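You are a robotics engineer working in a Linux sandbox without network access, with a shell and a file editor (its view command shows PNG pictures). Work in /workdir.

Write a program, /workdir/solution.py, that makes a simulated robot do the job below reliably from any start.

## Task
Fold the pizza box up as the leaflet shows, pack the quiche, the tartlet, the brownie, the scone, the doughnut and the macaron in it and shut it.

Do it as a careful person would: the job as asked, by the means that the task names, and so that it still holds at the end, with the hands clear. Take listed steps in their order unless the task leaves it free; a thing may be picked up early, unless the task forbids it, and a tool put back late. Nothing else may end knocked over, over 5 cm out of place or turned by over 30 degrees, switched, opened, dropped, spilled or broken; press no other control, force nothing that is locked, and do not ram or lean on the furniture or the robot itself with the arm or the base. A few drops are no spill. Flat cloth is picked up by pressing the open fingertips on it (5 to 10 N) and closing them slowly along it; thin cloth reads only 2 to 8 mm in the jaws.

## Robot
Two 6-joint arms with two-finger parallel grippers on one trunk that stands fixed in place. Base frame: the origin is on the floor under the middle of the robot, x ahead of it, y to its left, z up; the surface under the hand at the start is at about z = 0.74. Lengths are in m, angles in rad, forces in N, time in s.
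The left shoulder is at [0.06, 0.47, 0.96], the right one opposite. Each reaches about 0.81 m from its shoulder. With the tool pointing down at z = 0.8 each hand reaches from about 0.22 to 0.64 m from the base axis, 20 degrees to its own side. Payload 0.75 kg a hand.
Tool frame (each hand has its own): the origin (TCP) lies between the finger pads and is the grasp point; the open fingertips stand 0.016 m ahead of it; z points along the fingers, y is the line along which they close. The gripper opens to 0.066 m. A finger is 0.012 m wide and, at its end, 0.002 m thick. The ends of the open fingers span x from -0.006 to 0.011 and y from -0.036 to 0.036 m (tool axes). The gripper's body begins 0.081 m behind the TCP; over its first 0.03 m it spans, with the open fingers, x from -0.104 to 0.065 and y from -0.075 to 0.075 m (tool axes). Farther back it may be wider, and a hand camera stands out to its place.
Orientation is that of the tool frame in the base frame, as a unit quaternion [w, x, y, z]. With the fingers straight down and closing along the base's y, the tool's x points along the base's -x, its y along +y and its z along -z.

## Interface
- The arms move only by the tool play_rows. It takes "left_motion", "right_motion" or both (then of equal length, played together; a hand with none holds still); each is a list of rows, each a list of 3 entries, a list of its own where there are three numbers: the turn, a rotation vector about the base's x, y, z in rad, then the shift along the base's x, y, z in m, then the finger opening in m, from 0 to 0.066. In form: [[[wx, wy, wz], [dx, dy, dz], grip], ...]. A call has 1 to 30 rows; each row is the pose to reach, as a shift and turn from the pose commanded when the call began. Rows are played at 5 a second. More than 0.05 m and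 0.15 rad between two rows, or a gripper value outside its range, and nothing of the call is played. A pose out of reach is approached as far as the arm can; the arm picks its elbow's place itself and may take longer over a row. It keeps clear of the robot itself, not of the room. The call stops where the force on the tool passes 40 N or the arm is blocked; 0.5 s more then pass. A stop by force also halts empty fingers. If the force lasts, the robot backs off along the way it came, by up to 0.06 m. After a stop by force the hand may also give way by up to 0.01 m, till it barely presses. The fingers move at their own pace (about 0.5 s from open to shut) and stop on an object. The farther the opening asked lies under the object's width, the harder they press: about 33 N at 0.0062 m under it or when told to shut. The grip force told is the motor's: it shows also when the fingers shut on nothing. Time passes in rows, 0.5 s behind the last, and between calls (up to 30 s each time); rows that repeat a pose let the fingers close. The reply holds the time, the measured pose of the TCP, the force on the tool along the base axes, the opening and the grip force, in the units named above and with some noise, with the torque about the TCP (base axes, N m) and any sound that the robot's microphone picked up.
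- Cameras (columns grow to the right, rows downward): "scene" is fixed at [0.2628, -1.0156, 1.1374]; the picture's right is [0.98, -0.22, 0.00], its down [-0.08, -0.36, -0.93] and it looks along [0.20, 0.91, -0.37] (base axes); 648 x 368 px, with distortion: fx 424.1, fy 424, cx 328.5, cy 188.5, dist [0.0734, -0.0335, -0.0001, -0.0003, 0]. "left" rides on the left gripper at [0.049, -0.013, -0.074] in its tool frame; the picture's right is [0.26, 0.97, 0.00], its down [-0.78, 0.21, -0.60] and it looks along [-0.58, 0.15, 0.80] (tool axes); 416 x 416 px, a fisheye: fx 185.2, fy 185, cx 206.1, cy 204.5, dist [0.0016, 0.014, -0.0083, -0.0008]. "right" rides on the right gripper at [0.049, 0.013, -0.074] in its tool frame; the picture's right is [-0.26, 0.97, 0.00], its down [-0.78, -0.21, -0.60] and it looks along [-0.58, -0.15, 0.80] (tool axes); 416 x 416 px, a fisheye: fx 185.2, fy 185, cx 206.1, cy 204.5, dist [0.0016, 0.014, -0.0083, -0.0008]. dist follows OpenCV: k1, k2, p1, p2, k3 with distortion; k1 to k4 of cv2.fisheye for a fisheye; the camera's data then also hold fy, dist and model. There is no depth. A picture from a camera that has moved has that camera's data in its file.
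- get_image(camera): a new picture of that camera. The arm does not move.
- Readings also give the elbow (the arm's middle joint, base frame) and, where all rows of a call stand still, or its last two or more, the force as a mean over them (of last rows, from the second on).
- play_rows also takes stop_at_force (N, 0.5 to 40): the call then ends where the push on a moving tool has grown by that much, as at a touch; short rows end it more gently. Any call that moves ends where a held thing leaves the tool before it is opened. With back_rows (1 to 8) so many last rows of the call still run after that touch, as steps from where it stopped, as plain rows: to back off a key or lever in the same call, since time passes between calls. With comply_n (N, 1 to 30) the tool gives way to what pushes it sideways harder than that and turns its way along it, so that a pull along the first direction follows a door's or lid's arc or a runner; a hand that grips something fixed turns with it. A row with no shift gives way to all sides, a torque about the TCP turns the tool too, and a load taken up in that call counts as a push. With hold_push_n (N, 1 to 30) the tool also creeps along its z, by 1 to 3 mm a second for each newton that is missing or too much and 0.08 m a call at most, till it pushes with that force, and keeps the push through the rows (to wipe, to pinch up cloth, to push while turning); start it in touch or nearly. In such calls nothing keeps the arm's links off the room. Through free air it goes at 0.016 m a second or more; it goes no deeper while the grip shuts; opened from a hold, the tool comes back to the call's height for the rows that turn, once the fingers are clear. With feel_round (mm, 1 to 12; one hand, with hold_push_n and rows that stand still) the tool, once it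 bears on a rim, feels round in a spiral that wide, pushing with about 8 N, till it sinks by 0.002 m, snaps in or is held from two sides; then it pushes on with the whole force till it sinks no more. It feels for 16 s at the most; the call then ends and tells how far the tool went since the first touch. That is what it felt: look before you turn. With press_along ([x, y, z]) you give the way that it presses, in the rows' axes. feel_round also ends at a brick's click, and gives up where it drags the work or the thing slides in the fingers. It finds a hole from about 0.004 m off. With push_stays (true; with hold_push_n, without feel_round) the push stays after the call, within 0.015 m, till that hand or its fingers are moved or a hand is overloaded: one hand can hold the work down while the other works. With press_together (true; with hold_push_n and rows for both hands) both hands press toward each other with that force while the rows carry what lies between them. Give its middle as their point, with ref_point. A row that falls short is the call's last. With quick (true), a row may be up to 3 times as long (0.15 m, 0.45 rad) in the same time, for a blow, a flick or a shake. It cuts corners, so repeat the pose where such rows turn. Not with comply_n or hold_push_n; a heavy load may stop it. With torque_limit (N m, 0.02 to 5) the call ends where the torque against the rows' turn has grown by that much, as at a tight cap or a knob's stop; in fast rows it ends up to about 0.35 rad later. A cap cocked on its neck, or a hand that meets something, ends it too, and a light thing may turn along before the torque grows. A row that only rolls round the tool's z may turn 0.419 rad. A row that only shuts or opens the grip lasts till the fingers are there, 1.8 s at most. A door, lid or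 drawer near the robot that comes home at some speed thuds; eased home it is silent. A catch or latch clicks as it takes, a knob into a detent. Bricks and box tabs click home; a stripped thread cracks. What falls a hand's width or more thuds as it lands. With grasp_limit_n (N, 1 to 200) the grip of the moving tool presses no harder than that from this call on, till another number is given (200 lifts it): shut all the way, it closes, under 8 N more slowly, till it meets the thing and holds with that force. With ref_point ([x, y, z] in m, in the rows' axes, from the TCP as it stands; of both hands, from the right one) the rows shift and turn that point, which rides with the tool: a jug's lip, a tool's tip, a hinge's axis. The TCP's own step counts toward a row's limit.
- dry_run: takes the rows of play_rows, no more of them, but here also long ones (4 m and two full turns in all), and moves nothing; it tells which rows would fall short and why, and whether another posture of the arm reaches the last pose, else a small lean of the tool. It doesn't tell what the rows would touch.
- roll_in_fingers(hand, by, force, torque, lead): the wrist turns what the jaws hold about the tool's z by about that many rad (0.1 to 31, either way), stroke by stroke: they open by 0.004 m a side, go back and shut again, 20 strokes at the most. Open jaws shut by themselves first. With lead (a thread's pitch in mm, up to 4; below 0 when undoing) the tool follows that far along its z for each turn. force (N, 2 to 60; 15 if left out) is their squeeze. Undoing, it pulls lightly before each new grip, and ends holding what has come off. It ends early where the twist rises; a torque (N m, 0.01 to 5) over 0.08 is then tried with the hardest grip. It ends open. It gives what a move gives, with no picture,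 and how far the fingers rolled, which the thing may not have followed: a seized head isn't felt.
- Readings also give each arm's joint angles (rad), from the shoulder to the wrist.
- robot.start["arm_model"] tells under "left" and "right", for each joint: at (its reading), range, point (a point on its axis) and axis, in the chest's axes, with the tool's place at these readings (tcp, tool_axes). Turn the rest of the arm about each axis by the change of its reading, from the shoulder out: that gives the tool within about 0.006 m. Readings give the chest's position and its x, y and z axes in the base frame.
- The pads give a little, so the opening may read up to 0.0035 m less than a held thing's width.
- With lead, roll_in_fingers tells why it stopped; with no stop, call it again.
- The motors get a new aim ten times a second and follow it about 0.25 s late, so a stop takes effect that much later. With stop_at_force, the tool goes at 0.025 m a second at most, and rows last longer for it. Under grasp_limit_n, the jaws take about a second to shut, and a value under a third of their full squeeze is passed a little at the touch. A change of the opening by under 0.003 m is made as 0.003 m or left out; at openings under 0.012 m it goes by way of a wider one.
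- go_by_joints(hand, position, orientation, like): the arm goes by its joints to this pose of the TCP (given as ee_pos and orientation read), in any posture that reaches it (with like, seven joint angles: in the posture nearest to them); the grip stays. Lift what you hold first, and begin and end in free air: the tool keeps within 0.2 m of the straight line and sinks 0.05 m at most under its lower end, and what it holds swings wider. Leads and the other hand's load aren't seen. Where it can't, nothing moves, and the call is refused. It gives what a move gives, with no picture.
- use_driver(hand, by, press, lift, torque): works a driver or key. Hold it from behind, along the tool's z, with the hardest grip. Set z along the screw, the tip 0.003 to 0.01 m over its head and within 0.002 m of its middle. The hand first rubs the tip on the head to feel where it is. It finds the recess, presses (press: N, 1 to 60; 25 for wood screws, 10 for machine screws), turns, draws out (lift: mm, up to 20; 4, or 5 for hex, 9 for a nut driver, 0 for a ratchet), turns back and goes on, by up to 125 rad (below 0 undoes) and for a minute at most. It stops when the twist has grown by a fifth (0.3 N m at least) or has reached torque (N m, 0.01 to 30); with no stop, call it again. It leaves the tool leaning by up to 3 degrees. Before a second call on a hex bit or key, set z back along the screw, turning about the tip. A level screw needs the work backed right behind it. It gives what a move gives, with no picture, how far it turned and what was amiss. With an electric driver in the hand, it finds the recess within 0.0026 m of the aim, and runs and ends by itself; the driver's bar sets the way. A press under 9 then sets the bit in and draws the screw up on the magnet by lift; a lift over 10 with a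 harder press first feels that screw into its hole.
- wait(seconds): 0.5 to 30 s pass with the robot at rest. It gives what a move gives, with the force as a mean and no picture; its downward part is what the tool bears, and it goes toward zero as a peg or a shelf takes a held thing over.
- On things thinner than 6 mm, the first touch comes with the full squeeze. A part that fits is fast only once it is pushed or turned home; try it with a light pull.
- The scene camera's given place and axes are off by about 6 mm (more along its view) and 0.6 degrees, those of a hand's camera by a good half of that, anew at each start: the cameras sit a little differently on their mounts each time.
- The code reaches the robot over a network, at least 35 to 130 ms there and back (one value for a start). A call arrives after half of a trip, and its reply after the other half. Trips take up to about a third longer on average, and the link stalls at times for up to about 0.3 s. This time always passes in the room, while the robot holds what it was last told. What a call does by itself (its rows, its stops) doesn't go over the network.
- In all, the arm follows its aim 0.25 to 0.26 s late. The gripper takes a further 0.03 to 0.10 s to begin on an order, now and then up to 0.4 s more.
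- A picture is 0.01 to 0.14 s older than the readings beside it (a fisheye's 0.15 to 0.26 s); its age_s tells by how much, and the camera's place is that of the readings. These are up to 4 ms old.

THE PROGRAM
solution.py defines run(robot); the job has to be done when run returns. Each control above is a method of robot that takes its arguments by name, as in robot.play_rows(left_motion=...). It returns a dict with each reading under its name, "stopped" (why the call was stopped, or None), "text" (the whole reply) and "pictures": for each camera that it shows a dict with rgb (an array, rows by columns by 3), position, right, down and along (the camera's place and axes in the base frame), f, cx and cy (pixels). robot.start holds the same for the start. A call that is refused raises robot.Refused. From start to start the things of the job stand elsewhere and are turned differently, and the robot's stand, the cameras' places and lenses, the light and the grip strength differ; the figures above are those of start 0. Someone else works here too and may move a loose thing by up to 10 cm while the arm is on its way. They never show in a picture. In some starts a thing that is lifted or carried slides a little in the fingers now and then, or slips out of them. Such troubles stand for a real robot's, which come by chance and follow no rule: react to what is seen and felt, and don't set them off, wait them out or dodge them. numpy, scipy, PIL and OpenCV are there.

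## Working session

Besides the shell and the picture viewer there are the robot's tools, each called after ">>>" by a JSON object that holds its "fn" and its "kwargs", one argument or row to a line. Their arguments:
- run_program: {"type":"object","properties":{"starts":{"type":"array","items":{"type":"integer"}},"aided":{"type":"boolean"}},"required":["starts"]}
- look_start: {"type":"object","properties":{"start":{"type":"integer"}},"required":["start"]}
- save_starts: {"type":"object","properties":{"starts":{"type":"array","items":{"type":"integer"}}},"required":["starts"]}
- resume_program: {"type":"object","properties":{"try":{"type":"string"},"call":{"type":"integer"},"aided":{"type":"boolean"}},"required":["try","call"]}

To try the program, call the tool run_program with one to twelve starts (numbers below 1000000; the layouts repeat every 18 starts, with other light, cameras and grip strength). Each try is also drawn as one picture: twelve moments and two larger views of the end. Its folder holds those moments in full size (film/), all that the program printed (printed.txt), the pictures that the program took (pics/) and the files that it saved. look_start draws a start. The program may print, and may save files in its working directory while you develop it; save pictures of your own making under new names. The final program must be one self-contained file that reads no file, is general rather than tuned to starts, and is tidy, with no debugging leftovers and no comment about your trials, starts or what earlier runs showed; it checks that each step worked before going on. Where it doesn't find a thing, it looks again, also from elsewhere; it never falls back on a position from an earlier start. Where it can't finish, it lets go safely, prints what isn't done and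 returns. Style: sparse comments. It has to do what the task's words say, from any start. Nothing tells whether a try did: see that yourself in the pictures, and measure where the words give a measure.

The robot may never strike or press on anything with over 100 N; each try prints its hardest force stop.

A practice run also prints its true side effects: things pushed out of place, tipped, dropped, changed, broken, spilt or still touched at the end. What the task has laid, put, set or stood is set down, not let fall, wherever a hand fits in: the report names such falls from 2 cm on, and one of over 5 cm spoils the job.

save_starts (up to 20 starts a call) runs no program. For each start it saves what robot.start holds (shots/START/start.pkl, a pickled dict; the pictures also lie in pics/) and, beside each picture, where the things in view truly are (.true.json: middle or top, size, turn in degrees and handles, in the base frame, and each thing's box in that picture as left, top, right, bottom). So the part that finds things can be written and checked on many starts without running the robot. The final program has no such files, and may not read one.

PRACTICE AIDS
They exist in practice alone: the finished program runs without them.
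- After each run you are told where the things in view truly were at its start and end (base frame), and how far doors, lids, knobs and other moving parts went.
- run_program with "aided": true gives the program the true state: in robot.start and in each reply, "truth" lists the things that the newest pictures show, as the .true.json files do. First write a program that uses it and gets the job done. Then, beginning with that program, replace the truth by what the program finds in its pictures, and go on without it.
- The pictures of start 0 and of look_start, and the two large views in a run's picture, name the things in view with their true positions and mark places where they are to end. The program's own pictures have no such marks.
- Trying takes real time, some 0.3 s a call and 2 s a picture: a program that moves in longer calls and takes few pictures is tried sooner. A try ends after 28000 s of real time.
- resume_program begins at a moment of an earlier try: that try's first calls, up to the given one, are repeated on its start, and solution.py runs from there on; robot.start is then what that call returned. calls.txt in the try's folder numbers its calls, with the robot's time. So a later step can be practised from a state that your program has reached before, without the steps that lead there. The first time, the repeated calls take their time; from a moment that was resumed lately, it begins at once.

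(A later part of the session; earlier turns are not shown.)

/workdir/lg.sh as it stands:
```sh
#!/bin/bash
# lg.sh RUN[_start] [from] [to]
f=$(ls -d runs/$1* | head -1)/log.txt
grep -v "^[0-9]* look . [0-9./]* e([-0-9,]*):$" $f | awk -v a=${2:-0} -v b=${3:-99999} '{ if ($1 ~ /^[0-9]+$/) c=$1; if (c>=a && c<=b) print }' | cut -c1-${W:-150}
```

```bash
cd /workdir; cat src/track.py; cat src/e34.py; cat ed.py
```

```text
MOUNT = {h: frame(Rot.from_matrix([[-s * .2556, -.7758, -.5768], [.9667, -s * .205, -s * .1528],
                                   [0, -.5967, .8024]]).as_matrix(), (.0488, s * .0128, -.0732))
         for h, s in SIGN.items()}
OPEN, TIP = 0.066, vec(0.0034, 0, 0.016)
PLAY = vec(5, 2, 4, 5, 5, 7) * 1e-3
LOCAL = vec(4, 3, 5, 8, 8, 8) * 1e-3
CELL = 0.004
GROUND = np.stack(np.meshgrid(np.arange(0.1, 0.85, CELL), np.arange(-0.8, 0.6, CELL)), -1)
UNMARKED = [NAMES.index(n) for n in WALL]


def sample(image, uv, order=1):
    uv = uv.astype(np.float32)
    flat = uv.reshape(len(uv), -1, 2)
    return cv2.remap(image, flat[..., 0], flat[..., 1], order).reshape(uv.shape[:-1] + image.shape[2:])


def peak(values, steps):
    j = values[:, 1:-1].argmax(1) + 1
    i = np.arange(len(j))
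    a, b, c = values[i, j - 1], values[i, j], values[i, j + 1]
    shift = np.clip(0.5 * (a - c) / np.minimum(a - 2 * b + c, -1e-6), -1, 1)
    return steps[j] + shift * (steps[1] - steps[0]), np.where((b >= a) & (b >= c), b, 0)


def lay(view, C, image, grid, z):
    """An image laid on a level plane, and which of its cells are in sight."""
    points = np.c_[grid.reshape(-1, 2), np.full(grid[..., 0].size, z)]
    uv = view.project(C, points).reshape(grid.shape)
    ahead = (points - C[:3, 3]) @ C[:3, 2] > 0.3 * np.linalg.norm(points - C[:3, 3], axis=1)
    return sample(image, uv), view.clear(uv) & ahead.reshape(grid.shape[:2])


def brownness(view, C, z):
    chroma, seen = lay(view, C, view.chroma, GROUND, z)
    return (np.clip((chroma - 0.09) / 0.05, -1, 1) * seen).astype(np.float32)


def match(clues, turns, near, span):
    """The place and turn at which outlines fit maps of the table best."""
    best, n = (-np.inf,), 125
    for turn in turns:
        score = np.where(np.abs(GROUND - near).max(2) > span, -np.inf, 0)
        for evidence, outline in clues:
            inside = np.zeros((2 * n + 1, 2 * n + 1), np.float32)
            for shape in outline(turn):
                cv2.fillConvexPoly(inside, np.round(shape / CELL + n).astype(np.int32), 1)
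            kernel = 2 * inside - 0.7 * cv2.erode(inside, np.ones((9, 9))) - cv2.dilate(inside, np.ones((9, 9)))
            score = score + cv2.filter2D(evidence, -1, kernel, borderType=cv2.BORDER_CONSTANT)
        best = max(best, (score.max(), *GROUND.reshape(-1, 2)[score.argmax()], turn))
    return best[1:]


class View:
    """A picture, with the arm's readings that go with it."""

    def __init__(self, cam, hand, q=None, way=None, read=None):
        self.cam, self.hand, self.q, self.way, self.read = cam, hand, q, way, read
        rgb = cam['rgb'].astype(np.float32)
        self.rgb = rgb
        bright = rgb.mean(2)
        grey = (bright > 0.5 * np.percentile(bright, 90)) & (rgb.max(2) < 250)
        grey &= np.abs(np.log((rgb[..., 0] + 1) / (rgb[..., 2] + 1))) < 0.27
        grey &= np.abs(np.log((2 * rgb[..., 1] + 1) / (rgb[..., 0] + rgb[..., 2] + 1))) < 0.08
        white = np.median(rgb[grey] / bright[grey, None], 0) if grey.sum() > 300 else np.ones(3)
        self.rgb = rgb = cv2.GaussianBlur(rgb / white.astype(np.float32), (0, 0), 0.7)
        self.brown = rgb[..., 0] - rgb[..., 2]
        self.bright = rgb.mean(2)
        self.chroma = self.brown / (rgb[..., 0] + rgb[..., 2] + 12)
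        self.robot = np.zeros(self.bright.shape, np.uint8)

    def mask(self, C, spheres, mount=None, width=None):
        """Mark the pixels that the robot itself takes up."""
        h, w = self.robot.shape
        y, x = np.indices((h, w))
        sight = rays(self.cam, np.c_[x[2::4, 2::4].ravel(), y[2::4, 2::4].ravel()]) @ C[:3, :3].T
        to = spheres[:, :3] - C[:3, 3]
        hit = (sight @ to.T > np.sqrt(((to**2).sum(1) - (spheres[:, 3] + 0.008)**2).clip(1e-6))).any(1)
        self.robot = cv2.resize(hit.reshape(x[2::4, 2::4].shape).astype(np.uint8), (w, h), interpolation=cv2.INTER_NEAREST)
        if mount is not None:
            for s in (-1, 1):
                points = [(x0 + dx * t, s * (width / 2 + dy), .016 - t) for t in np.linspace(0, .06, 7)
                          for x0, dx in ((.0083, .2), (-.0015, -.35)) for dy in (-.09 * t * (dx < 0), .002 + .45 * t)]
                cv2.fillConvexPoly(self.robot, cv2.convexHull(self.project(mount, np.array(points)).round().astype(np.int32)), 1)
            self.robot[(y > 0.62 * h) & (self.bright < 105) & (self.chroma < 0.075)] = 1
            self.robot = cv2.dilate(self.robot, np.ones((9, 9)))
            self.robot[np.hypot(x - self.cam['cx'], y - self.cam['cy']) > 195] = 1
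        self.robot[[0, -1]] = self.robot[:, [0, -1]] = 1
        return self

    def clear(self, uv):
        h, w = self.robot.shape
        inside = (uv > 0).all(-1) & (uv[..., 0] < w - 1) & (uv[..., 1] < h - 1)
        return inside & (sample(self.robot, uv, 0) == 0)

    def project(self, C, points):
        return pixels(self.cam, (points - C[:3, 3]) @ C[:3, :3])

    def normals(self, C, points, along, out):
        """Pixels, the edges' outward normals in the picture, and pixels per metre of a shift."""
        uv = self.project(C, points)
        J = np.stack([(self.project(C, points + e * 1e-4) - uv) / 1e-4 for e in np.eye(3)], 2)
        t = np.einsum('nij,nj->ni', J, along)
        n = np.c_[-t[:, 1], t[:, 0]] / (np.linalg.norm(t, axis=1)[:, None] + 1e-9)
        grad = np.einsum('ni,nij->nj', n, J)
        flip = np.where((grad * out).sum(1) < 0, -1, 1)[:, None]
        return uv, n * flip, grad * flip, t

    def profile(self, image, uv, n, t, steps):
        spread = t[:, None, None] * vec(-0.0016, 0, 0.0016)[:, None]
        return sample(image, uv[:, None, None] + steps[:, None, None] * n[:, None, None] + spread).mean(2)


class World:
    """Kalman filter over the box's pose, its creases, and the errors of both arms and their cameras."""

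    def __init__(self):
        sizes = [('box', vec(.1, .1, .5)), ('angles', np.full(len(HINGES), 1e-3)), ('scene', vec(.008, .008, .008, .005, .005, .008))]
        for h in HANDS:
            sizes += [(h + 'offset', vec(.03, .012, .02, .05, .05, .05)), (h + 'local', LOCAL), (h + 'play', PLAY / 2),
                      (h + 'mount', vec(.004, .004, .004, .003, .003, .005))]
        ends = np.cumsum([len(s) for _, s in sizes])
        self.at = {name: np.arange(e - len(s), e) for (name, s), e in zip(sizes, ends)}
        self.x = np.zeros(ends[-1])
        self.P = np.diag(np.concatenate([s for _, s in sizes])**2)
        self.anchor = {h: np.zeros(6) for h in HANDS}
        for h in HANDS:
            self.x[self.at[h + 'play']] = PLAY

    def get(self, name):
        return self.x[self.at[name]]

    @property
    def box(self):
        x, y, yaw = self.get('box')
        return frame(rz(yaw), (x, y, TABLE + CARD / 2))

    @property
    def angles(self):
        return dict(zip(HINGES, self.get('angles')))

    def frames(self, **changed):
        return panel_frames(self.box, {**self.angles, **changed})

    def forget(self, index, value, spread):
        self.x[index] = value
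        self.P[index, :] = self.P[:, index] = 0
        self.P[index, index] = np.square(spread)

    def set_angle(self, name, value, spread=0.15):
        self.forget(self.at['angles'][HINGES.index(name)], value, spread)

    def loosen(self, shift=0.003, turn=0.015):
        i, j = self.at['box'], self.at['angles']
        self.P[i, i] += vec(shift, shift, turn)**2
        self.P[j, j] += (np.abs(self.x[j]) > 0.05) * 0.015**2

    def crease(self, name, s=0.0):
        """A frame on a crease, s from its middle: x toward the panel that hangs on it, z up from the other."""
        parent, at, way, _ = PANELS[name]
        x = vec(*way, 0)
        return self.frames()[parent] @ frame(np.array([x, np.cross(EZ, x), EZ]).T, vec(*at, 0) + s * np.abs(np.cross(x, EZ)))

    def shadows(self, eye, z, turn):
        """The panels' outlines as they lie on the plane z when seen from `eye`, with the box turned so."""
        frames = panel_frames(frame(rz(turn), self.box[:3, 3]), self.angles)
        corners = [apply(frames[n], np.c_[PANELS[n][3], np.zeros(len(PANELS[n][3]))]) for n in NAMES]
        return [eye[:2] + (c - eye)[:, :2] * ((eye[2] - z) / (eye[2] - c[:, 2:]).clip(0.05)) for c in corners]

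    def memory(self, hand, q):
        return np.exp(-np.linalg.norm((q - self.anchor[hand]) * [1, 1, 1, .5, .5, .3]) / 0.7)

    def error(self, hand, q, way):
        """True joint angles less those read."""
        return self.get(hand + 'offset') + self.get(hand + 'local') * self.memory(hand, q) - self.get(hand + 'play') * way

    def tool(self, hand, q, way, read):
        return fk(hand, q + self.error(hand, q, way)) @ inv(fk(hand, q)) @ read

    def arrive(self, hand, q):
        a, i = self.memory(hand, q), self.at[hand + 'local']
        self.x[i] *= a
        self.P[i, :] *= a
        self.P[:, i] *= a
        self.P[i, i] += (1 - a * a) * LOCAL**2 + 0.0007**2
        self.anchor[hand] = q

    def mount(self, hand):
        m = self.get(hand + 'mount')
        return MOUNT[hand] @ frame(rotv(m[:3]), m[3:])

    def camera(self, view):
        if view.hand == 'scene':
            m = self.get('scene')
            return camera_frame(view.cam) @ frame(rotv(m[:3]), m[3:])
        return self.tool(view.hand, view.q, view.way, view.read) @ self.mount(view.hand)

    def arm_rows(self, H, hand, q, way, points, grad):
        """How a measurement grad . point changes with the joint errors, for points that ride on the hand."""
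        _, on, axes = chain(hand, q + self.error(hand, q, way))
        lever = np.stack([(np.cross(a, points - p) * grad).sum(1) for p, a in zip(on, axes)], 1)
        H[:, self.at[hand + 'offset']] = H[:, self.at[hand + 'local']] = lever
        H[:, self.at[hand + 'play']] = -lever * way

    def camera_rows(self, view, C, points, grad):
        H = np.zeros((len(points), len(self.x)))
        if view.hand != 'scene':
            self.arm_rows(H, view.hand, view.q, view.way, points, -grad)
        i = self.at['scene' if view.hand == 'scene' else view.hand + 'mount']
        H[:, i] = -np.c_[np.cross(points - C[:3, 3], grad) @ C[:3, :3], grad @ C[:3, :3]]
        return H

    def update(self, measure, rounds):
        """Iterated robust update; measure(k) gives residuals, their rows and their spread."""
        x0, info = self.x.copy(), np.linalg.inv(self.P)
        for k in range(rounds):
            r, H, sigma, scale = measure(k)
            step = np.zeros(len(x0))
            for _ in range(4):
                w = 1 / sigma**2 / (1 + ((r - H @ step) / scale)**2)
                A = info + H.T @ (H * w[:, None])
                step = np.linalg.solve(A, H.T @ (w * r) - info @ (self.x - x0))
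            self.x = self.x + step
        self.P = np.linalg.inv(A)

    def marks(self, view, frames, faint=False):
        """The outlines and creases that this picture should show."""
        C = self.camera(view)
        eye = C[:3, 3]
        panel, kind, hinge = np.tile([MARK_PANEL, MARK_KIND, MARK_HINGE], 2)
        T = np.array([frames[n] for n in NAMES])[panel]
        side = np.repeat([1, -1], len(MARK_AT))
        face, out = T[:, :3, 2] * side[:, None], np.einsum('nij,nj->ni', T[:, :3, :3], np.tile(MARK_OUT, (2, 1)))
        points = np.einsum('nij,nj->ni', T[:, :3, :3], np.tile(MARK_AT, (2, 1))) + T[:, :3, 3] + face * CARD / 2
        far = np.linalg.norm(points - eye, axis=1)
        sight = (points - eye) / far[:, None]
        shows, rim = -(sight * face).sum(1), -(sight * out).sum(1)
        lying = (points[:, 2] < TABLE + 2 * CARD) & (np.abs(face[:, 2]) > 0.99)
        bend = np.array([0] + [np.arccos(min(1, frames[h][:3, 2] @ frames[PANELS[h][0]][:3, 2])) for h in HINGES])[hinge]
        crease = (kind == FOLD) & (bend < 0.1) & (panel == hinge) & (side > 0) & ~np.isin(hinge, UNMARKED)
        ok = np.where(lying | crease, shows > 0.12, (shows > 0) != (rim > 0)) & (sight @ C[:3, 2] > 0.3)
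        ok &= (kind != FOLD) | crease | (bend > 0.5) & ((side < 0) | lying)
        panel, kind, face, out, points, far, sight, rim, lying, crease = [
            a[ok] for a in (panel, kind, face, out, points, far, sight, rim, lying, crease)]
        uv, n, grad, t = view.normals(C, points, np.cross(face, out), out + face * ~(lying | crease)[:, None])
        ok = view.clear(uv) & (first_hit(frames, eye, sight, panel) > far - 0.005) & (np.linalg.norm(t, axis=1) > 60)
        free = np.isinf(first_hit(frames, eye, rays(view.cam, uv + 2.5 * n) @ C[:3, :3].T, panel))
        ok &= (kind == HOLE) | crease | free | (kind == CUT) & (faint | lying & (rim > 0.4))
        return C, [a[ok] for a in (panel, points, uv, n, grad, t, crease, free)]

    def edges(self, view, frames, reach):
        C, (panel, points, uv, n, grad, t, crease, _) = self.marks(view, frames)
        if len(uv) < 3:
            return np.zeros(0), np.zeros((0, len(self.x))), np.zeros(0, bool), panel, crease
        H = self.camera_rows(view, C, points, grad)
        H[:, self.at['box']] = np.c_[grad[:, :2], np.cross(points - self.box[:3, 3], grad)[:, 2]]
        for k, name in enumerate(HINGES):
            _, at, way, _ = PANELS[name]
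            axis = frames[name][:3, :3] @ np.cross(vec(*way, 0), EZ)
            H[:, self.at['angles'][k]] = MOVED_BY[panel, k] * (np.cross(axis, points - apply(frames[name], vec(*at, 0))) * grad).sum(1)
        radius = np.clip(2 + 2.5 * np.sqrt(((H @ self.P) * H).sum(1)), 2.5, reach)
        steps = np.arange(-np.ceil(radius.max()) - 4.5, np.ceil(radius.max()) + 4.6, 0.5)
        brown = view.profile(view.brown, uv, n, t, steps)
        bright = view.profile(view.bright, uv, n, t, steps)
        drop = (brown[:, 7:-9] - brown[:, 9:-7]) / (0.5 * brown[:, 4:-12].clip(0) + 25)
        dip = (0.5 * (bright[:, :-16] + bright[:, 16:]) + np.minimum(bright[:, :-16], bright[:, 16:])) / 1.5
        dip = (dip * 0.75 - bright[:, 8:-8]) / (bright[:, 8:-8] + 20) * 4
        steps = steps[8:-8]
        strength = np.where(crease[:, None], dip, drop) * (1 - 0.4 * (steps / radius[:, None])**2)
        r, best = peak(np.where(np.abs(steps) <= radius[:, None] + 0.5, strength, 0), steps)
        found = (best > 0.09) & view.clear(uv + r[:, None] * n) & ~(crease & (radius > 6))
        self.debug = (uv, n, r, found)  #dev
        return r, H, found, panel, crease

    def see(self, view, reach=20, unsure=()):
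        """Refine everything from a picture, leaving out the panels that hang on the creases `unsure`."""
        reaches = [reach]
        while reaches[-1] > 3:
            reaches.append(max(3, reaches[-1] * 0.6))
        reaches.append(3)
        steady = ~MOVED_BY[:, [HINGES.index(n) for n in unsure]].any(1)

        def measure(k):
            r, H, found, panel, crease = self.edges(view, self.frames(), reaches[k])
            found &= steady[panel]
            return r[found], H[found], np.where(crease[found], 1.8, 1.2), max(0.6, reaches[k] / 5)

        self.update(measure, len(reaches))

    def agreement(self, view):
        """The share of the expected edges that lie where they should."""
        r, _, found, _, crease = self.edges(view, self.frames(), 3)
        self.expected = (~crease).sum()  #dev
        return (found & ~crease & (np.abs(r) < 1.5)).sum() / ((~crease).sum() + 8)

    def doubtful(self, view):
        """The creases of panels that are in view but not where they are thought to be."""
        r, _, found, panel, crease = self.edges(view, self.frames(), 3)
        shown, met = [np.bincount(panel[k & ~crease], minlength=len(NAMES)) for k in (True, found & (np.abs(r) < 1.5))]
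        lost = [name for name, n, m in zip(NAMES, shown, met) if n >= 12 and m < 0.25 * n]
        return {c for name in lost for c in lineage(name) if self.angles[c] > 0.05}

    def search(self, view, guesses):
        """Try the creases `guesses` (name: angle, spread) at all likely angles; tells which of them the picture settles."""
        names = list(guesses)
        mean, spread = np.array(list(guesses.values())).T
        ways = list(np.eye(len(names)))
        ways += [ways[i] - ways[j] for j, n in enumerate(names) for i, m in enumerate(names) if PANELS[n][0] == m]
        scores = {}

        def rate(angles):
            key = tuple(np.round(angles, 3))
            if key not in scores:
                scores[key] = self.likeness(view, self.frames(**dict(zip(names, angles)))) - 0.5 * (((angles - mean) / spread)**2).sum()
            return scores[key]

        best = mean
        for way in ways * min(2, len(names)):
            trials = [best + way * k * 0.06 for k in range(-30, 31)]
            best = max((a for a in trials if (a > -0.05).all() and (np.abs(a - mean) <= 3 * spread).all() and (a - mean < 0.35).all()), key=rate, default=best)
        for name, angle, s in zip(names, best, spread):
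            self.set_angle(name, angle, min(s, 0.05))
        lead = [min(rate(best) - rate(best + k * way) for k in (-.48, -.36, -.24, .24, .36, .48)) for way in ways[:len(names)]]
        self.leads = dict(zip(names, lead))  #dev
        return [name for name, by in zip(names, lead) if by > 3]

    def fit(self, view, guesses, span=0.0):
        """Fit the box, which may seem `span` off its place, to a picture; tells how well, and which guesses it settles."""
        settled = []
        for name, (angle, _) in guesses.items():
            self.set_angle(name, angle, 0.01)
        if span:
            self.pull(view, self.locate([view], span))
        if guesses:
            spread = self.P.copy()
            self.see(view, unsure=guesses)
            self.P = spread
            settled = self.search(view, guesses)
        self.see(view, 7 if guesses else 20)
        return self.agreement(view), settled

    def fit_wall(self, views):
        """Fit the front wall from every shape in which it can rest; tells how well."""
        x, P, fits = self.x, self.P, []
        for front, over in [*product((0, .35, .7, 1.05), (0, .4, .8, 1.3, 1.9)), (1.57, 3.14)]:
            self.x, self.P, top = x.copy(), P.copy(), min(0.6 * over, 1.4)
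            for name, angle in zip(WALL, (front, top, over - top)):
                self.set_angle(name, angle, 0.13)
            for view in views:
                self.see(view, 25)
            front, top, inner = [self.angles[n] for n in WALL]
            if min(front, top, inner) > -0.2 and (top + inner > 2.8 if front > 1.3 else top + inner < 2.3):
                fits.append((sum(self.likeness(v, self.frames()) for v in views), self.x, self.P))
        _, self.x, self.P = max(fits, key=lambda k: k[0], default=(0, x, P))
        self.leads = {'wall': [(round(k[0]), *np.degrees(k[1][self.at['angles'][:3]]).round()) for k in sorted(fits, key=lambda k: -k[0])]}  #dev
        return min(self.agreement(v) for v in views)

    def pull(self, view, seems):
        """Share out between the box and the camera that the box seems to be at `seems`."""
        local = vec((.1, .1, 0), (-.1, .1, 0), (.1, -.2, 0), (-.1, -.2, 0)).repeat(2, 0)
        grad, spread = np.tile(np.eye(3)[:2], (4, 1)), self.P.copy()
        seen = apply(inv(self.camera(view)) @ frame(rz(seems[2]), (*seems[:2], TABLE)), local)

        def measure(_):
            C, points = self.camera(view), apply(self.box, local)
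            H = self.camera_rows(view, C, points, grad)
            H[:, self.at['box']] = np.c_[grad[:, :2], np.cross(points - self.box[:3, 3], grad)[:, 2]]
            return ((apply(C, seen) - points) * grad).sum(1), H, 0.006, 1.0

        self.update(measure, 2)
        self.P = spread

    def locate(self, views, span):
        """Find the box roughly from its brown outline, within `span` of where it was."""
        x, y, yaw = self.get('box')

        def outline(eye, turn):
            return [shape - (x, y) for shape in self.shadows(eye, TABLE, turn)]

        clues = [(brownness(v, self.camera(v), TABLE), partial(outline, self.camera(v)[:3, 3])) for v in views]
        turns = yaw + np.arange(-span, span + 1e-6, 0.01) * 4
        return match(clues, turns, (x, y), span)

    def likeness(self, view, frames, slack=1.5):
        """How well the picture bears out the edges that it would show with the panels so."""
        _, (_, _, uv, n, _, t, crease, free) = self.marks(view, frames, True)
        if len(uv) < 3:
            return 0.0
        steps = np.arange(-slack - 1, slack + 1.1, 0.5)
        brown, bright = [view.profile(image, uv, n, t, steps) for image in (view.brown, view.bright)]
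        drop = ((brown[:, :-4] - brown[:, 4:]) / (0.5 * brown[:, :-4].clip(0) + 25)).max(1)
        step = np.abs(np.log((bright[:, :-4] + 15) / (bright[:, 4:] + 15))).max(1)
        score = np.where(free, np.clip(drop / 0.3, 0, 1) - 0.5, 0.7 * (np.clip(step / 0.2, 0, 1) - 0.5))
        spacing, apart = np.linalg.norm(t, axis=1) * 0.005, uv - uv[:, None]
        across, by = [np.abs((apart * way[:, None]).sum(2)) for way in (n, n[:, ::-1] * (1, -1))]
        sharing = ((across < 3) & (by < np.maximum(spacing, 3)[:, None] / 2)).sum(1)
        return (score / sharing)[~crease].sum()

    def see_fingers(self, view, width):
        """Find where the camera sits on its hand from the outline of the fingertips."""
        points, along, out = [], [], []
        for s in (-1, 1):
            a, b = vec(.0083, s * width / 2, .016), vec(-.0015, s * width / 2, .016)
            points += [a + (b - a) * t for t in (.2, .35, .5, .65, .8)]
            along, out = along + [EX] * 5, out + [EZ] * 5
            for t in np.linspace(.002, .026, 7):
                d, e = vec(.2046, s * .4148, -1), vec(-.35, s * .0945, -1)
                points += [a + d * t + vec(0, s * .0021, 0), b + e * t]
                along, out = along + [d, e], out + [EX, -EX]
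        points, along, out = np.array(points), np.array(along), np.array(out)
        edge = np.tile([0] * 5 + [1, 2] * 7, 2) + np.repeat([0, 3], 19)
        i, image = self.at[view.hand + 'mount'], view.bright + 1.5 * view.brown.clip(0)
        level = np.log(image + 20)
        C = self.mount(view.hand)
        n = view.normals(C, points, along, out)[1]

        def rate(shifts):
            moved = apply(inv(C), points) - (shifts - self.x[i[3:]])[:, None]
            at = pixels(view.cam, moved.reshape(-1, 3)).reshape(len(shifts), -1, 2)
            contrast = (sample(level, at + 1.5 * n) - sample(level, at - 1.5 * n)).clip(-0.1, 0.35)
            edges = np.array([contrast[:, edge == k].mean(1) for k in range(6)])
            return (edges.min(0) + edges.mean(0)) / 2

        score, first = rate(self.x[None, i[3:]])[0], self.P[i[3], i[3]] > 0.002**2
        self.note = score.round(2)  #dev
        if first or score < 0.26:
            grid = np.linspace(-0.009, 0.009, 31)
            shifts = np.stack(np.meshgrid(grid, grid, 1.6 * grid), -1).reshape(-1, 3)
            scores = rate(shifts)
            self.note = score.round(2), scores.max().round(2)  #dev
            if scores.max() > (0.25 if first else max(0.22, score + 0.1)):
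                self.forget(i[3:], shifts[scores.argmax()], 0.0019)
            elif first or score < 0.15:
                return

        def measure(k):
            C = self.mount(view.hand)
            uv, n, grad, t = view.normals(C, points, along, out)
            H = np.zeros((len(points), len(self.x)))
            H[:, i] = -np.c_[np.cross(points - C[:3, 3], grad) @ C[:3, :3], grad @ C[:3, :3]]
            steps = np.arange(-3.5, 3.6, 0.5)
            v = view.profile(image, uv, n, t * 0.5, steps)
            r, best = peak(v[:, 2:] - v[:, :-2], steps[1:-1])
            return r[best > 10], H[best > 10], 1.0, 3.0 if k == 0 else 0.7

        self.update(measure, 4)


def job(robot):
    B = begin(robot, Job)
    B.world.set_angle('wing-', 0.12, 0.01)
    f = Fold(B, 'wing-', 'right', 1, 0, 0.02)
    arm = f.arm
    for press, opening in [(16, None), (16, 0), (16, 1), (21, None), (21, 0), (21, 1), (27, None), (27, 0), (27, 1)]:
        f.floor = 0
        a, end, state = f.plan(3.1)
        w, last = state(f.start)[1], f.start
        B.move('right', f.at(a, 0.03, 0, OPEN), OPEN)
        B.move('right', f.at(a, 0.008, 0, OPEN), exact=0.0015)
        f.bear(a, [(0, OPEN)] * 3, [1, 4, 6])
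        f.bear(a, [(0, x) for x in (OPEN, w + 0.002, w)], press, [OPEN, w, w - 0.005], grasp_limit_n=6)
        fl = [f.floor]
        while last < end - 0.01:
            angles = np.linspace(last, min(end, last + 0.55), 7)[1:]
            states, last = [state(t) for t in angles], angles[-1]
            f.bear(a, states, press, [x - 0.008 for _, x in states], grasp_limit_n=9)
            fl.append(apply(arm.pose, f.tip(arm.width))[2] - TABLE - CARD)
        a, roll, w = f.inside(), state(last)[0], arm.width
        if opening == 0:
            B.play('right', [f.at(a, 0.004, roll, w)] * 2, w)
            B.play('right', [f.at(a, 0.006, roll, x) for x in np.linspace(w, OPEN, 5)], np.linspace(w, OPEN, 5))
        if opening == 1:
            f.bear(a, [(roll, x) for x in np.linspace(w + 0.004, OPEN, 8)], np.linspace(9, 3, 8))
            fl.append(apply(arm.pose, f.tip(arm.width))[2] - TABLE - CARD)
        B.play('right', [f.at(a, z, roll, arm.width) for z in (0.003, 0.008, 0.015, 0.03)], arm.width)
        B.study(B.picture('right'))
        tell(B, f'RESULT {press} {opening} {np.round(np.array(fl) * 1e3, 1)}', 'right', least=0.5)
        t = truth(robot.log[-1][2])
        if t['pizza box']['centre'][2] > 0.745 or abs(t['pizza box back wall']['now']) > 2.5:
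            print('stapled')
            break
        B.world.set_angle('wing-', 0.12, 0.01)
        f.update()
def sub(path, old, new, count=1):
    path = f'/workdir/src/{path}.py'
    s = open(path).read()
    assert old in s, (path, old)
    open(path, 'w').write(s.replace(old, new, count))
```

```bash
cd /workdir; ./lg.sh 063 | head -70; ./lg.sh 064 | head -60
```

```text
  wall (145, 91.0, 80.0, 100.0) (115, 9.0, -7.0, -7.0)
389 look l 0.82/283 e(6,6,1) [front~91 lead -1] [top~80 lead -1] [inner~100 lead -1]: s+=89 fe-=90 be+=88 be-=88 front=90 top=82 inner=97 box(388,-138
389 == wing-:
  chose right side- -1 0.0 cost 0.00 strain 0.00
394 look r 0.84/144 e(6,7,1) [fe+~84 !]: s-=89 fe+=90
398 put at [ 0.415 -0.13   0.   ]: box(411,-139,742,-2,t0) r(-0,0,-2) w40 g0 F(-0,0,-1)
399 look r 0.86/147 e(5,6,1) [fe+~84 !]:
  chose right 1 0.0 0.02 cost 0.24 strain 0.18
402 look r 0.59/230 0.58/230 0.58/230 e(5,8,1):
405 catch -0.045 floor 1.1 (w61) a16: r(-2,-1,-0) w59 g7 F(-2,0,25)
406 bend 21 r0.21 (w57) a14: box(408,-139,742,-2,t0) r(5,-1,-2) w43 g0 F(3,1,18)
409 look r 0.54/251 0.54/252 0.54/247 e(4,8,1) [be-~82 !] [w-~36 lead 0 !]:
  doubts {'side-': (88, 88)}
412 look r 0.79/166 e(4,8,1) [be-~82 !] [w-~1 lead -1]:
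415 look r 0.62/388 e(6,9,1) [w-~11 lead 2 !]:
415 == wing-:
  chose right 1 0.0 0.02 cost 0.09 strain 0.03
418 look r 0.57/200 0.53/272 0.53/237 e(4,7,1) [be-~82 !] [w-~7 !]:
422 bend 38 r0.38 (w58) a16: r(1,-0,-1) w48 g0 F(2,0,19)
423 bend 70 r0.78 (w51) a16: r(-0,0,-3) w43 g0 F(0,-1,18)
424 bend 77 r0.87 (w49) a16: r(-1,-0,-3) w42 g0 F(-1,1,20)
427 look r 0.06/287 0.16/311 0.19/303 LOST e(-27,9,1) [be-~82 !] [w-~34 lead 11 !]: back=-3 lid=-5 box(440,-141,880,-2,t57)
430 look r 0.25/186 0.42/240 0.56/281 e(9,10,2) [be-~82 !] [w-~6 lead -8 !] [flap~0 !]: back=1 lid=2 flap=-19 box(466,-236,741,-35,t0)
433 look r 0.83/233 e(6,12,1) [be-~81 !] [w-~22 lead 5 !] [flap~0 !]:
433 == wing-:
  chose right side- -1 0.0 cost 0.00 strain 0.00
436 look r 0.89/177 e(9,13,1) [fe+~84 !] [fe-~83 !] [be-~80 !]:
440 put at [ 0.42 -0.13  0.  ]: box(414,-142,741,-2,t0) r(-1,1,-1) w40 g0 F(-0,-0,-1)
441 look r 0.91/185 e(6,12,1) [fe+~84 !] [fe-~83 !] [be-~79 !]:
  chose right 1 0.0 0.02 cost 0.06 strain 0.00
444 look r 0.57/216 0.51/241 0.42/261 e(4,3,1) [be-~79 !] [w-~20 !] [flap~0 !]:
448 bend 52 r0.36 (w56) a19: lid=0 flap=0 r(1,-1,-1) w47 g0 F(1,-1,22)
449 bend 83 r0.72 (w47) a17: r(-0,-1,-2) w38 g0 F(1,0,20)
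450 bend 97 r0.87 (w42) a16: box(411,-143,742,-2,t0) r(-2,-1,-4) w33 g0 F(0,0,16)
453 look r 0.65/267 e(3,9,1) [be-~77 !] [w-~34 lead 1 !] [flap~0 !]: flap=-7
  doubts {'side-': (89, 89)}
456 look r 0.74/133 e(1,8,1) [be-~77 !] [w-~6 lead -1 !] [flap~-0 !]:
459 look r 0.57/381 0.57/381 0.57/380 e(4,11,1) [be-~77 !] [w-~12 lead 2 !] [flap~-0 !]:
459 == wing-:
  chose right 1 0.0 0.02 cost 0.09 strain 0.03
462 look r 0.54/205 0.57/269 0.41/302 e(4,5,1) [be-~77 !] [w-~11 !] [flap~-0 !]:
466 bend 43 r0.38 (w57) a18: flap=0 r(2,-2,-1) w49 g0 F(3,-0,19)
467 bend 74 r0.77 (w50) a16: r(0,-1,-3) w40 g0 F(1,1,16)
468 bend 84 r0.87 (w47) a17: r(-1,-1,-3) w39 g0 F(0,1,18)
471 look r 0.08/243 0.11/331 0.20/283 LOST e(-28,9,1) [be-~77 !] [w-~38 lead 8 !] [flap~-0 !]: back=-3 lid=-5 flap=-9 box(443,-146,883,-2,t57)
  doubts {'side-': (89, 89)}
474 look r 0.33/223 0.34/224 0.58/281 e(4,12,1) [be-~77 !] [w-~9 lead -1 !] [flap~-0 !]: back=1 lid=2 flap=-20 box(511,-249,741,-35,t0)
477 look r 0.84/280 e(1,11,1) [be-~77 !] [w-~19 lead 4 !] [flap~-0 !]:
477 == wing-:
  chose right side- -1 0.0 cost 0.00 strain 0.00
480 look r 0.86/171 e(4,10,1) [fe+~83 !] [fe-~81 !] [be-~77 !] [top~73 !]:
484 put at [ 0.42 -0.13  0.  ]: box(421,-143,741,-2,t0) r(-1,3,-2) w40 g0 F(0,0,-1)
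485 look r 0.89/172 e(2,10,1) [fe+~83 !] [fe-~81 !] [be-~77 !] [top~74 !]:
  chose right -1 0.0 0.02 cost 0.06 strain 0.00
488 look r 0.75/61 e(5,10,1) [be-~77 !] [w-~19 !] [flap~-0 !]:
493 bend 51 r0.36 (w56) a20: lid=0 flap=-0 r(3,-0,-1) w48 g0 F(3,0,19)
494 bend 82 r0.73 (w47) a18: box(418,-143,742,-2,t0) r(0,-0,-2) w39 g0 F(1,0,23)
495 bend 95 r0.87 (w43) a17: r(-1,-1,-4) w34 g0 F(1,-0,18)
498 look r 0.86/86 e(-1,8,1) [be-~77 !] [w-~16 lead 1 !] [flap~-0 !]: flap=-7
  doubts {'side-': (90, 90)}
501 look r 0.71/126 e(0,8,1) [be-~77 !] [w-~8 lead -1 !] [flap~-0 !]:
504 look r 0.69/372 e(3,12,1) [be-~77 !] [w-~11 lead 2 !] [flap~-0 !]:
504 == wing-:
  chose right 1 0.0 0.02 cost 0.07 strain 0.01
507 look r 0.49/204 0.52/213 0.41/251 e(2,5,1) [be-~77 !] [w-~10 !] [flap~-0 !]:
512 bend 41 r0.38 (w57) a17: w-=2 flap=0 box(414,-144,742,-3,t0) r(1,-0,-1) w49 g0 F(0,-0,22)
513 bend 73 r0.77 (w50) a16: r(0,0,-3) w40 g0 F(1,1,18)
514 bend 81 r0.87 (w48) a16: r(-1,-0,-4) w40 g0 F(0,1,18)
517 look r 0.08/331 0.10/318 0.13/287 LOST e(-27,9,2) [be-~77 !] [w-~36 lead 12 !] [flap~-0 !]: back=-3 lid=-5 flap=-9 box(446,-147,881,-3,t57)
  doubts {'side-': (91, 91)}
427 look r 0.71/132 e(6,8,1) [be-~82 !] [w-~6 !]: s-=89 be+=88 be-=88 box(407,-139,742,-2,t0)
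427 RESULT 16 None [0.8 1.4 2.2 2.1]: r(-1,0,-1) w43 g0 F(3,1,-2)
439 look r 0.64/145 e(5,8,1) [be-~82 !] [w-~6 !]:
439 RESULT 16 0 [0.5 1.  2.2 2.2]: r(-1,-0,-3) w66 g0 F(2,0,-1)
  doubts {'side-': (88, 88)}
451 look r 0.20/146 0.47/132 0.23/208 e(-4,27,-2) [be-~82 !] [w-~7 !]: back=-2 lid=-4 box(399,-141,753,-3,t6)
451 RESULT 16 1 [0.4 0.9 2.  2.  0.7]: r(-1,-0,-4) w66 g0 F(2,0,-2)
stapled
```

```bash
cd /workdir; for d in runs/0[3-6]*; do if [ -f $d/log.txt ] && grep -q " catch " $d/log.txt; then echo "## $d"; grep -A1 " catch " $d/log.txt | grep -v "^--" | grep -v look | sed 's/box([^)]*)//' | cut -c1-110; fi; done | tail -70
```

```text
## runs/052_start3
34 catch -0.045 floor 0.2 (w61) a6: r(-4,-0,-0) w59 g6 F(-1,3,22)
35 bend 32 r0.41 (w59) a8: r(-0,-2,-2) w53 g0 F(0,1,18)
73 catch -0.045 floor -0.7 (w61) a9: r(-2,0,0) w62 g4 F(-0,2,23)
74 bend 32 r0.41 (w59) a9:  r(2,2,-1) w50 g0 F(2,5,16)
117 catch -0.045 floor -1.1 (w61) a5:  r(-5,-4,-1) w58 g4 F(-4,-1,22)
118 bend 33 r0.41 (w59) a7: s-=4 r(-0,-1,-0) w50 g0 F(0,-0,20)
156 catch -0.045 floor 0.4 (w61) a5: r(-4,2,-0) w57 g8 F(-1,3,19)
157 bend 36 r0.41 (w58) a7: s-=34 r(-3,2,0) w55 g7 F(-1,2,22)
309 catch -0.045 floor -2.9 (w61) a10: r(1,0,-1) w60 g5 F(6,2,12)
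310 bend 32 r0.41 (w59) a9: r(-1,-0,0) w52 g0 F(3,2,11)
348 catch -0.045 floor 0.4 (w61) a9: r(1,-1,-3) w58 g6 F(6,2,10)
349 bend 32 r0.41 (w59) a8: r(-0,-1,-2) w52 g0 F(4,2,14)
390 catch -0.045 floor -0.3 (w61) a7:  r(3,-1,-1) w58 g7 F(6,1,14)
391 bend 32 r0.41 (w59) a7: r(1,-2,-1) w51 g0 F(6,2,14)
431 catch -0.045 floor 0.1 (w61) a7: r(2,-0,-1) w56 g7 F(6,2,13)
432 bend 32 r0.41 (w59) a7: r(1,-0,-1) w52 g0 F(4,1,12)
469 catch -0.045 floor -0.7 (w61) a8: r(1,1,-1) w58 g8 F(7,2,12)
470 bend 32 r0.41 (w59) a9: s+=4 r(-2,-0,-1) w49 g0 F(4,1,12)
509 catch -0.045 floor -0.2 (w61) a8: r(2,-1,-3) w57 g4 F(6,2,12)
510 bend 35 r0.41 (w58) a7: s+=32 r(2,-3,-0) w53 g5 F(6,1,11)
## runs/055_start3
16 catch -0.045 floor -0.9 (w61) a7: r(-3,-1,0) w59 g13 F(-5,-4,31)
17 bend 32 r0.44 (w55) a7: s-=2  r(6,-0,-2) w42 g0 F(2,0,20)
31 catch -0.045 floor 0.1 (w61) a5: r(-5,-0,-2) w57 g9 F(-2,1,24)
32 bend 35 r0.46 (w53) a6: s-=36 r(1,-0,1) w54 g8 F(-2,-0,24)
84 catch -0.045 floor -1.0 (w61) a11: r(1,-1,-3) w63 g7 F(5,3,18)
85 bend 32 r0.41 (w59) a10: s+=5 r(-5,0,-3) w44 g0 F(0,-2,21)
101 catch -0.045 floor -1.6 (w61) a10: r(1,-3,-3) w60 g7 F(6,3,16)
102 bend 37 r0.41 (w57) a10: s+=36 r(1,-3,1) w57 g8 F(3,3,20)
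## runs/056_start3
19 catch -0.045 floor -0.4 (w61) a8: r(-1,-2,-1) w58 g6 F(-1,-3,25)
20 bend 21 r0.26 (w57) a8: s-=20 r(1,0,-0) w56 g10 F(-1,1,22)
35 catch -0.045 floor -0.3 (w61) a8: r(-3,-1,-2) w59 g8 F(-2,1,25)
36 bend 21 r0.20 (w56) a9: s-=20 r(1,-1,1) w58 g10 F(-2,-2,27)
89 catch -0.045 floor -1.3 (w61) a8: r(3,-4,-2) w61 g7 F(6,2,17)
90 bend 21 r0.26 (w57) a8: s+=23 r(1,-3,1) w59 g13 F(7,2,20)
106 catch -0.045 floor 0.7 (w61) a9: r(2,-3,-2) w60 g8 F(5,1,18)
107 bend 21 r0.17 (w58) a9: s+=21 r(0,-3,0) w59 g10 F(2,1,22)
## runs/057_start3
259 catch -0.045 floor -0.1 (w61) a4: r(1,0,-0) w58 g13 F(3,4,17)
260 bend 21 r0.29 (w59) a4: top=11 inner=11 r(1,-1,0) w57 g9 F(4,4,18)
## runs/063_start3
405 catch -0.045 floor 1.1 (w61) a16: r(-2,-1,-0) w59 g7 F(-2,0,25)
406 bend 21 r0.21 (w57) a14:  r(5,-1,-2) w43 g0 F(3,1,18)
```

```bash
cd /workdir; ./lg.sh 056 0 160 | grep -E "bend|==|nipped|catch|chose" | sed 's/box([^)]*)//' | cut -c1-110
```

```text
0 == side-:
  chose right [-0.02  0.  ] 0.2 cost 0.10 strain 0.00
  chose right 1 0.0 0 cost 0.08 strain 0.08
19 catch -0.045 floor -0.4 (w61) a8: r(-1,-2,-1) w58 g6 F(-1,-3,25)
20 bend 21 r0.26 (w57) a8: s-=20 r(1,0,-0) w56 g10 F(-1,1,22)
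21 bend 52 r0.75 (w54) a6: s-=4  r(3,-1,-5) w39 g0 F(3,2,16)
27 == side-:
  chose right 1 0.0 0 cost 0.09 strain 0.09
35 catch -0.045 floor -0.3 (w61) a8: r(-3,-1,-2) w59 g8 F(-2,1,25)
36 bend 21 r0.20 (w56) a9: s-=20 r(1,-1,1) w58 g10 F(-2,-2,27)
37 bend 52 r0.69 (w54) a6: s-=52 r(-1,-1,0) w51 g6 F(-2,-1,25)
38 bend 64 r0.87 (w52) a-0: s-=56 r(-6,-1,-2) w47 g10 F(-4,1,24)
41 == side-:
  chose right 1 0.0 -0.03 cost 0.09 strain 0.00
49 bend 55 r0.42 (w56) a15: s-=59 r(1,3,0) w54 g6 F(2,2,24)
50 bend 87 r0.85 (w49) a8: s-=86 r(-5,2,-1) w42 g8 F(-2,5,22)
51 bend 89 r0.87 (w48) a4: s-=82 r(-9,1,-2) w41 g8 F(-2,4,21)
57 == side-:
  chose right 1 0.0 0 cost 0.03 strain 0.03
65 bend 75 r0.32 (w51) a24: s-=80 r(3,-0,-2) w44 g0 F(2,1,20)
66 bend 107 r0.59 (w36) a23: s-=105 r(-1,0,-0) w33 g0 F(0,0,22)
67 bend 138 r0.68 (w18) a22: s-=129 r(-3,-0,-1) w16 g0 F(-2,1,22)
68 bend 143 r0.74 (w17) a21: s-=135 r(-3,-0,-1) w14 g4 F(-1,2,24)
69 nipped: fe-=-3 be-=-3 r(-6,-1,-2) w10 g7 F(0,5,17)
73 == side+:
  chose right side- -1 0.0 cost 0.00 strain 0.00
  chose right -1 0.0 0.03 cost 0.72 strain 0.63
89 catch -0.045 floor -1.3 (w61) a8: r(3,-4,-2) w61 g7 F(6,2,17)
90 bend 21 r0.26 (w57) a8: s+=23 r(1,-3,1) w59 g13 F(7,2,20)
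91 bend 52 r0.75 (w54) a6: s+=6 r(-2,-1,-2) w40 g0 F(5,4,21)
97 == side+:
  chose right -1 0.0 0.03 cost 0.69 strain 0.60
106 catch -0.045 floor 0.7 (w61) a9: r(2,-3,-2) w60 g8 F(5,1,18)
107 bend 21 r0.17 (w58) a9: s+=21 r(0,-3,0) w59 g10 F(2,1,22)
108 bend 52 r0.65 (w55) a5: s+=50 r(3,-4,0) w50 g7 F(8,3,17)
109 bend 67 r0.87 (w53) a5: s+=56  r(2,-3,-1) w46 g10 F(3,2,23)
124 == side+:
  chose right -1 -0.15 0 cost 0.42 strain 0.31
134 bend 53 r0.42 (w57) a11: s+=54 r(1,-0,-0) w51 g7 F(8,4,16)
135 bend 85 r0.86 (w50) a13: s+=75  r(0,-3,-1) w43 g4 F(8,4,20)
136 bend 86 r0.87 (w49) a15:  r(-2,-4,-3) w42 g6 F(5,1,22)
139 == side+:
  chose right -1 -0.15 0 cost 0.60 strain 0.06
148 bend 68 r0.36 (w54) a20: s+=75 r(-3,-3,-1) w46 g0 F(1,1,19)
149 bend 99 r0.72 (w42) a18: s+=105 r(-0,-2,-1) w32 g0 F(6,2,23)
150 bend 131 r0.87 (w21) a19: s+=129 r(1,-3,-3) w18 g0 F(5,3,19)
151 bend 143 r0.87 (w14) a19: s+=137 fe+=-5 be+=-5 r(2,-4,-0) w12 g3 F(4,3,20)
152 nipped: s+=142 fe+=-14 be+=-14  r(-2,-6,-5) w10 g18 F(3,-0,12)
156 == back ear-:
  chose right side- -1 0.0 cost 0.00 strain 0.00
```

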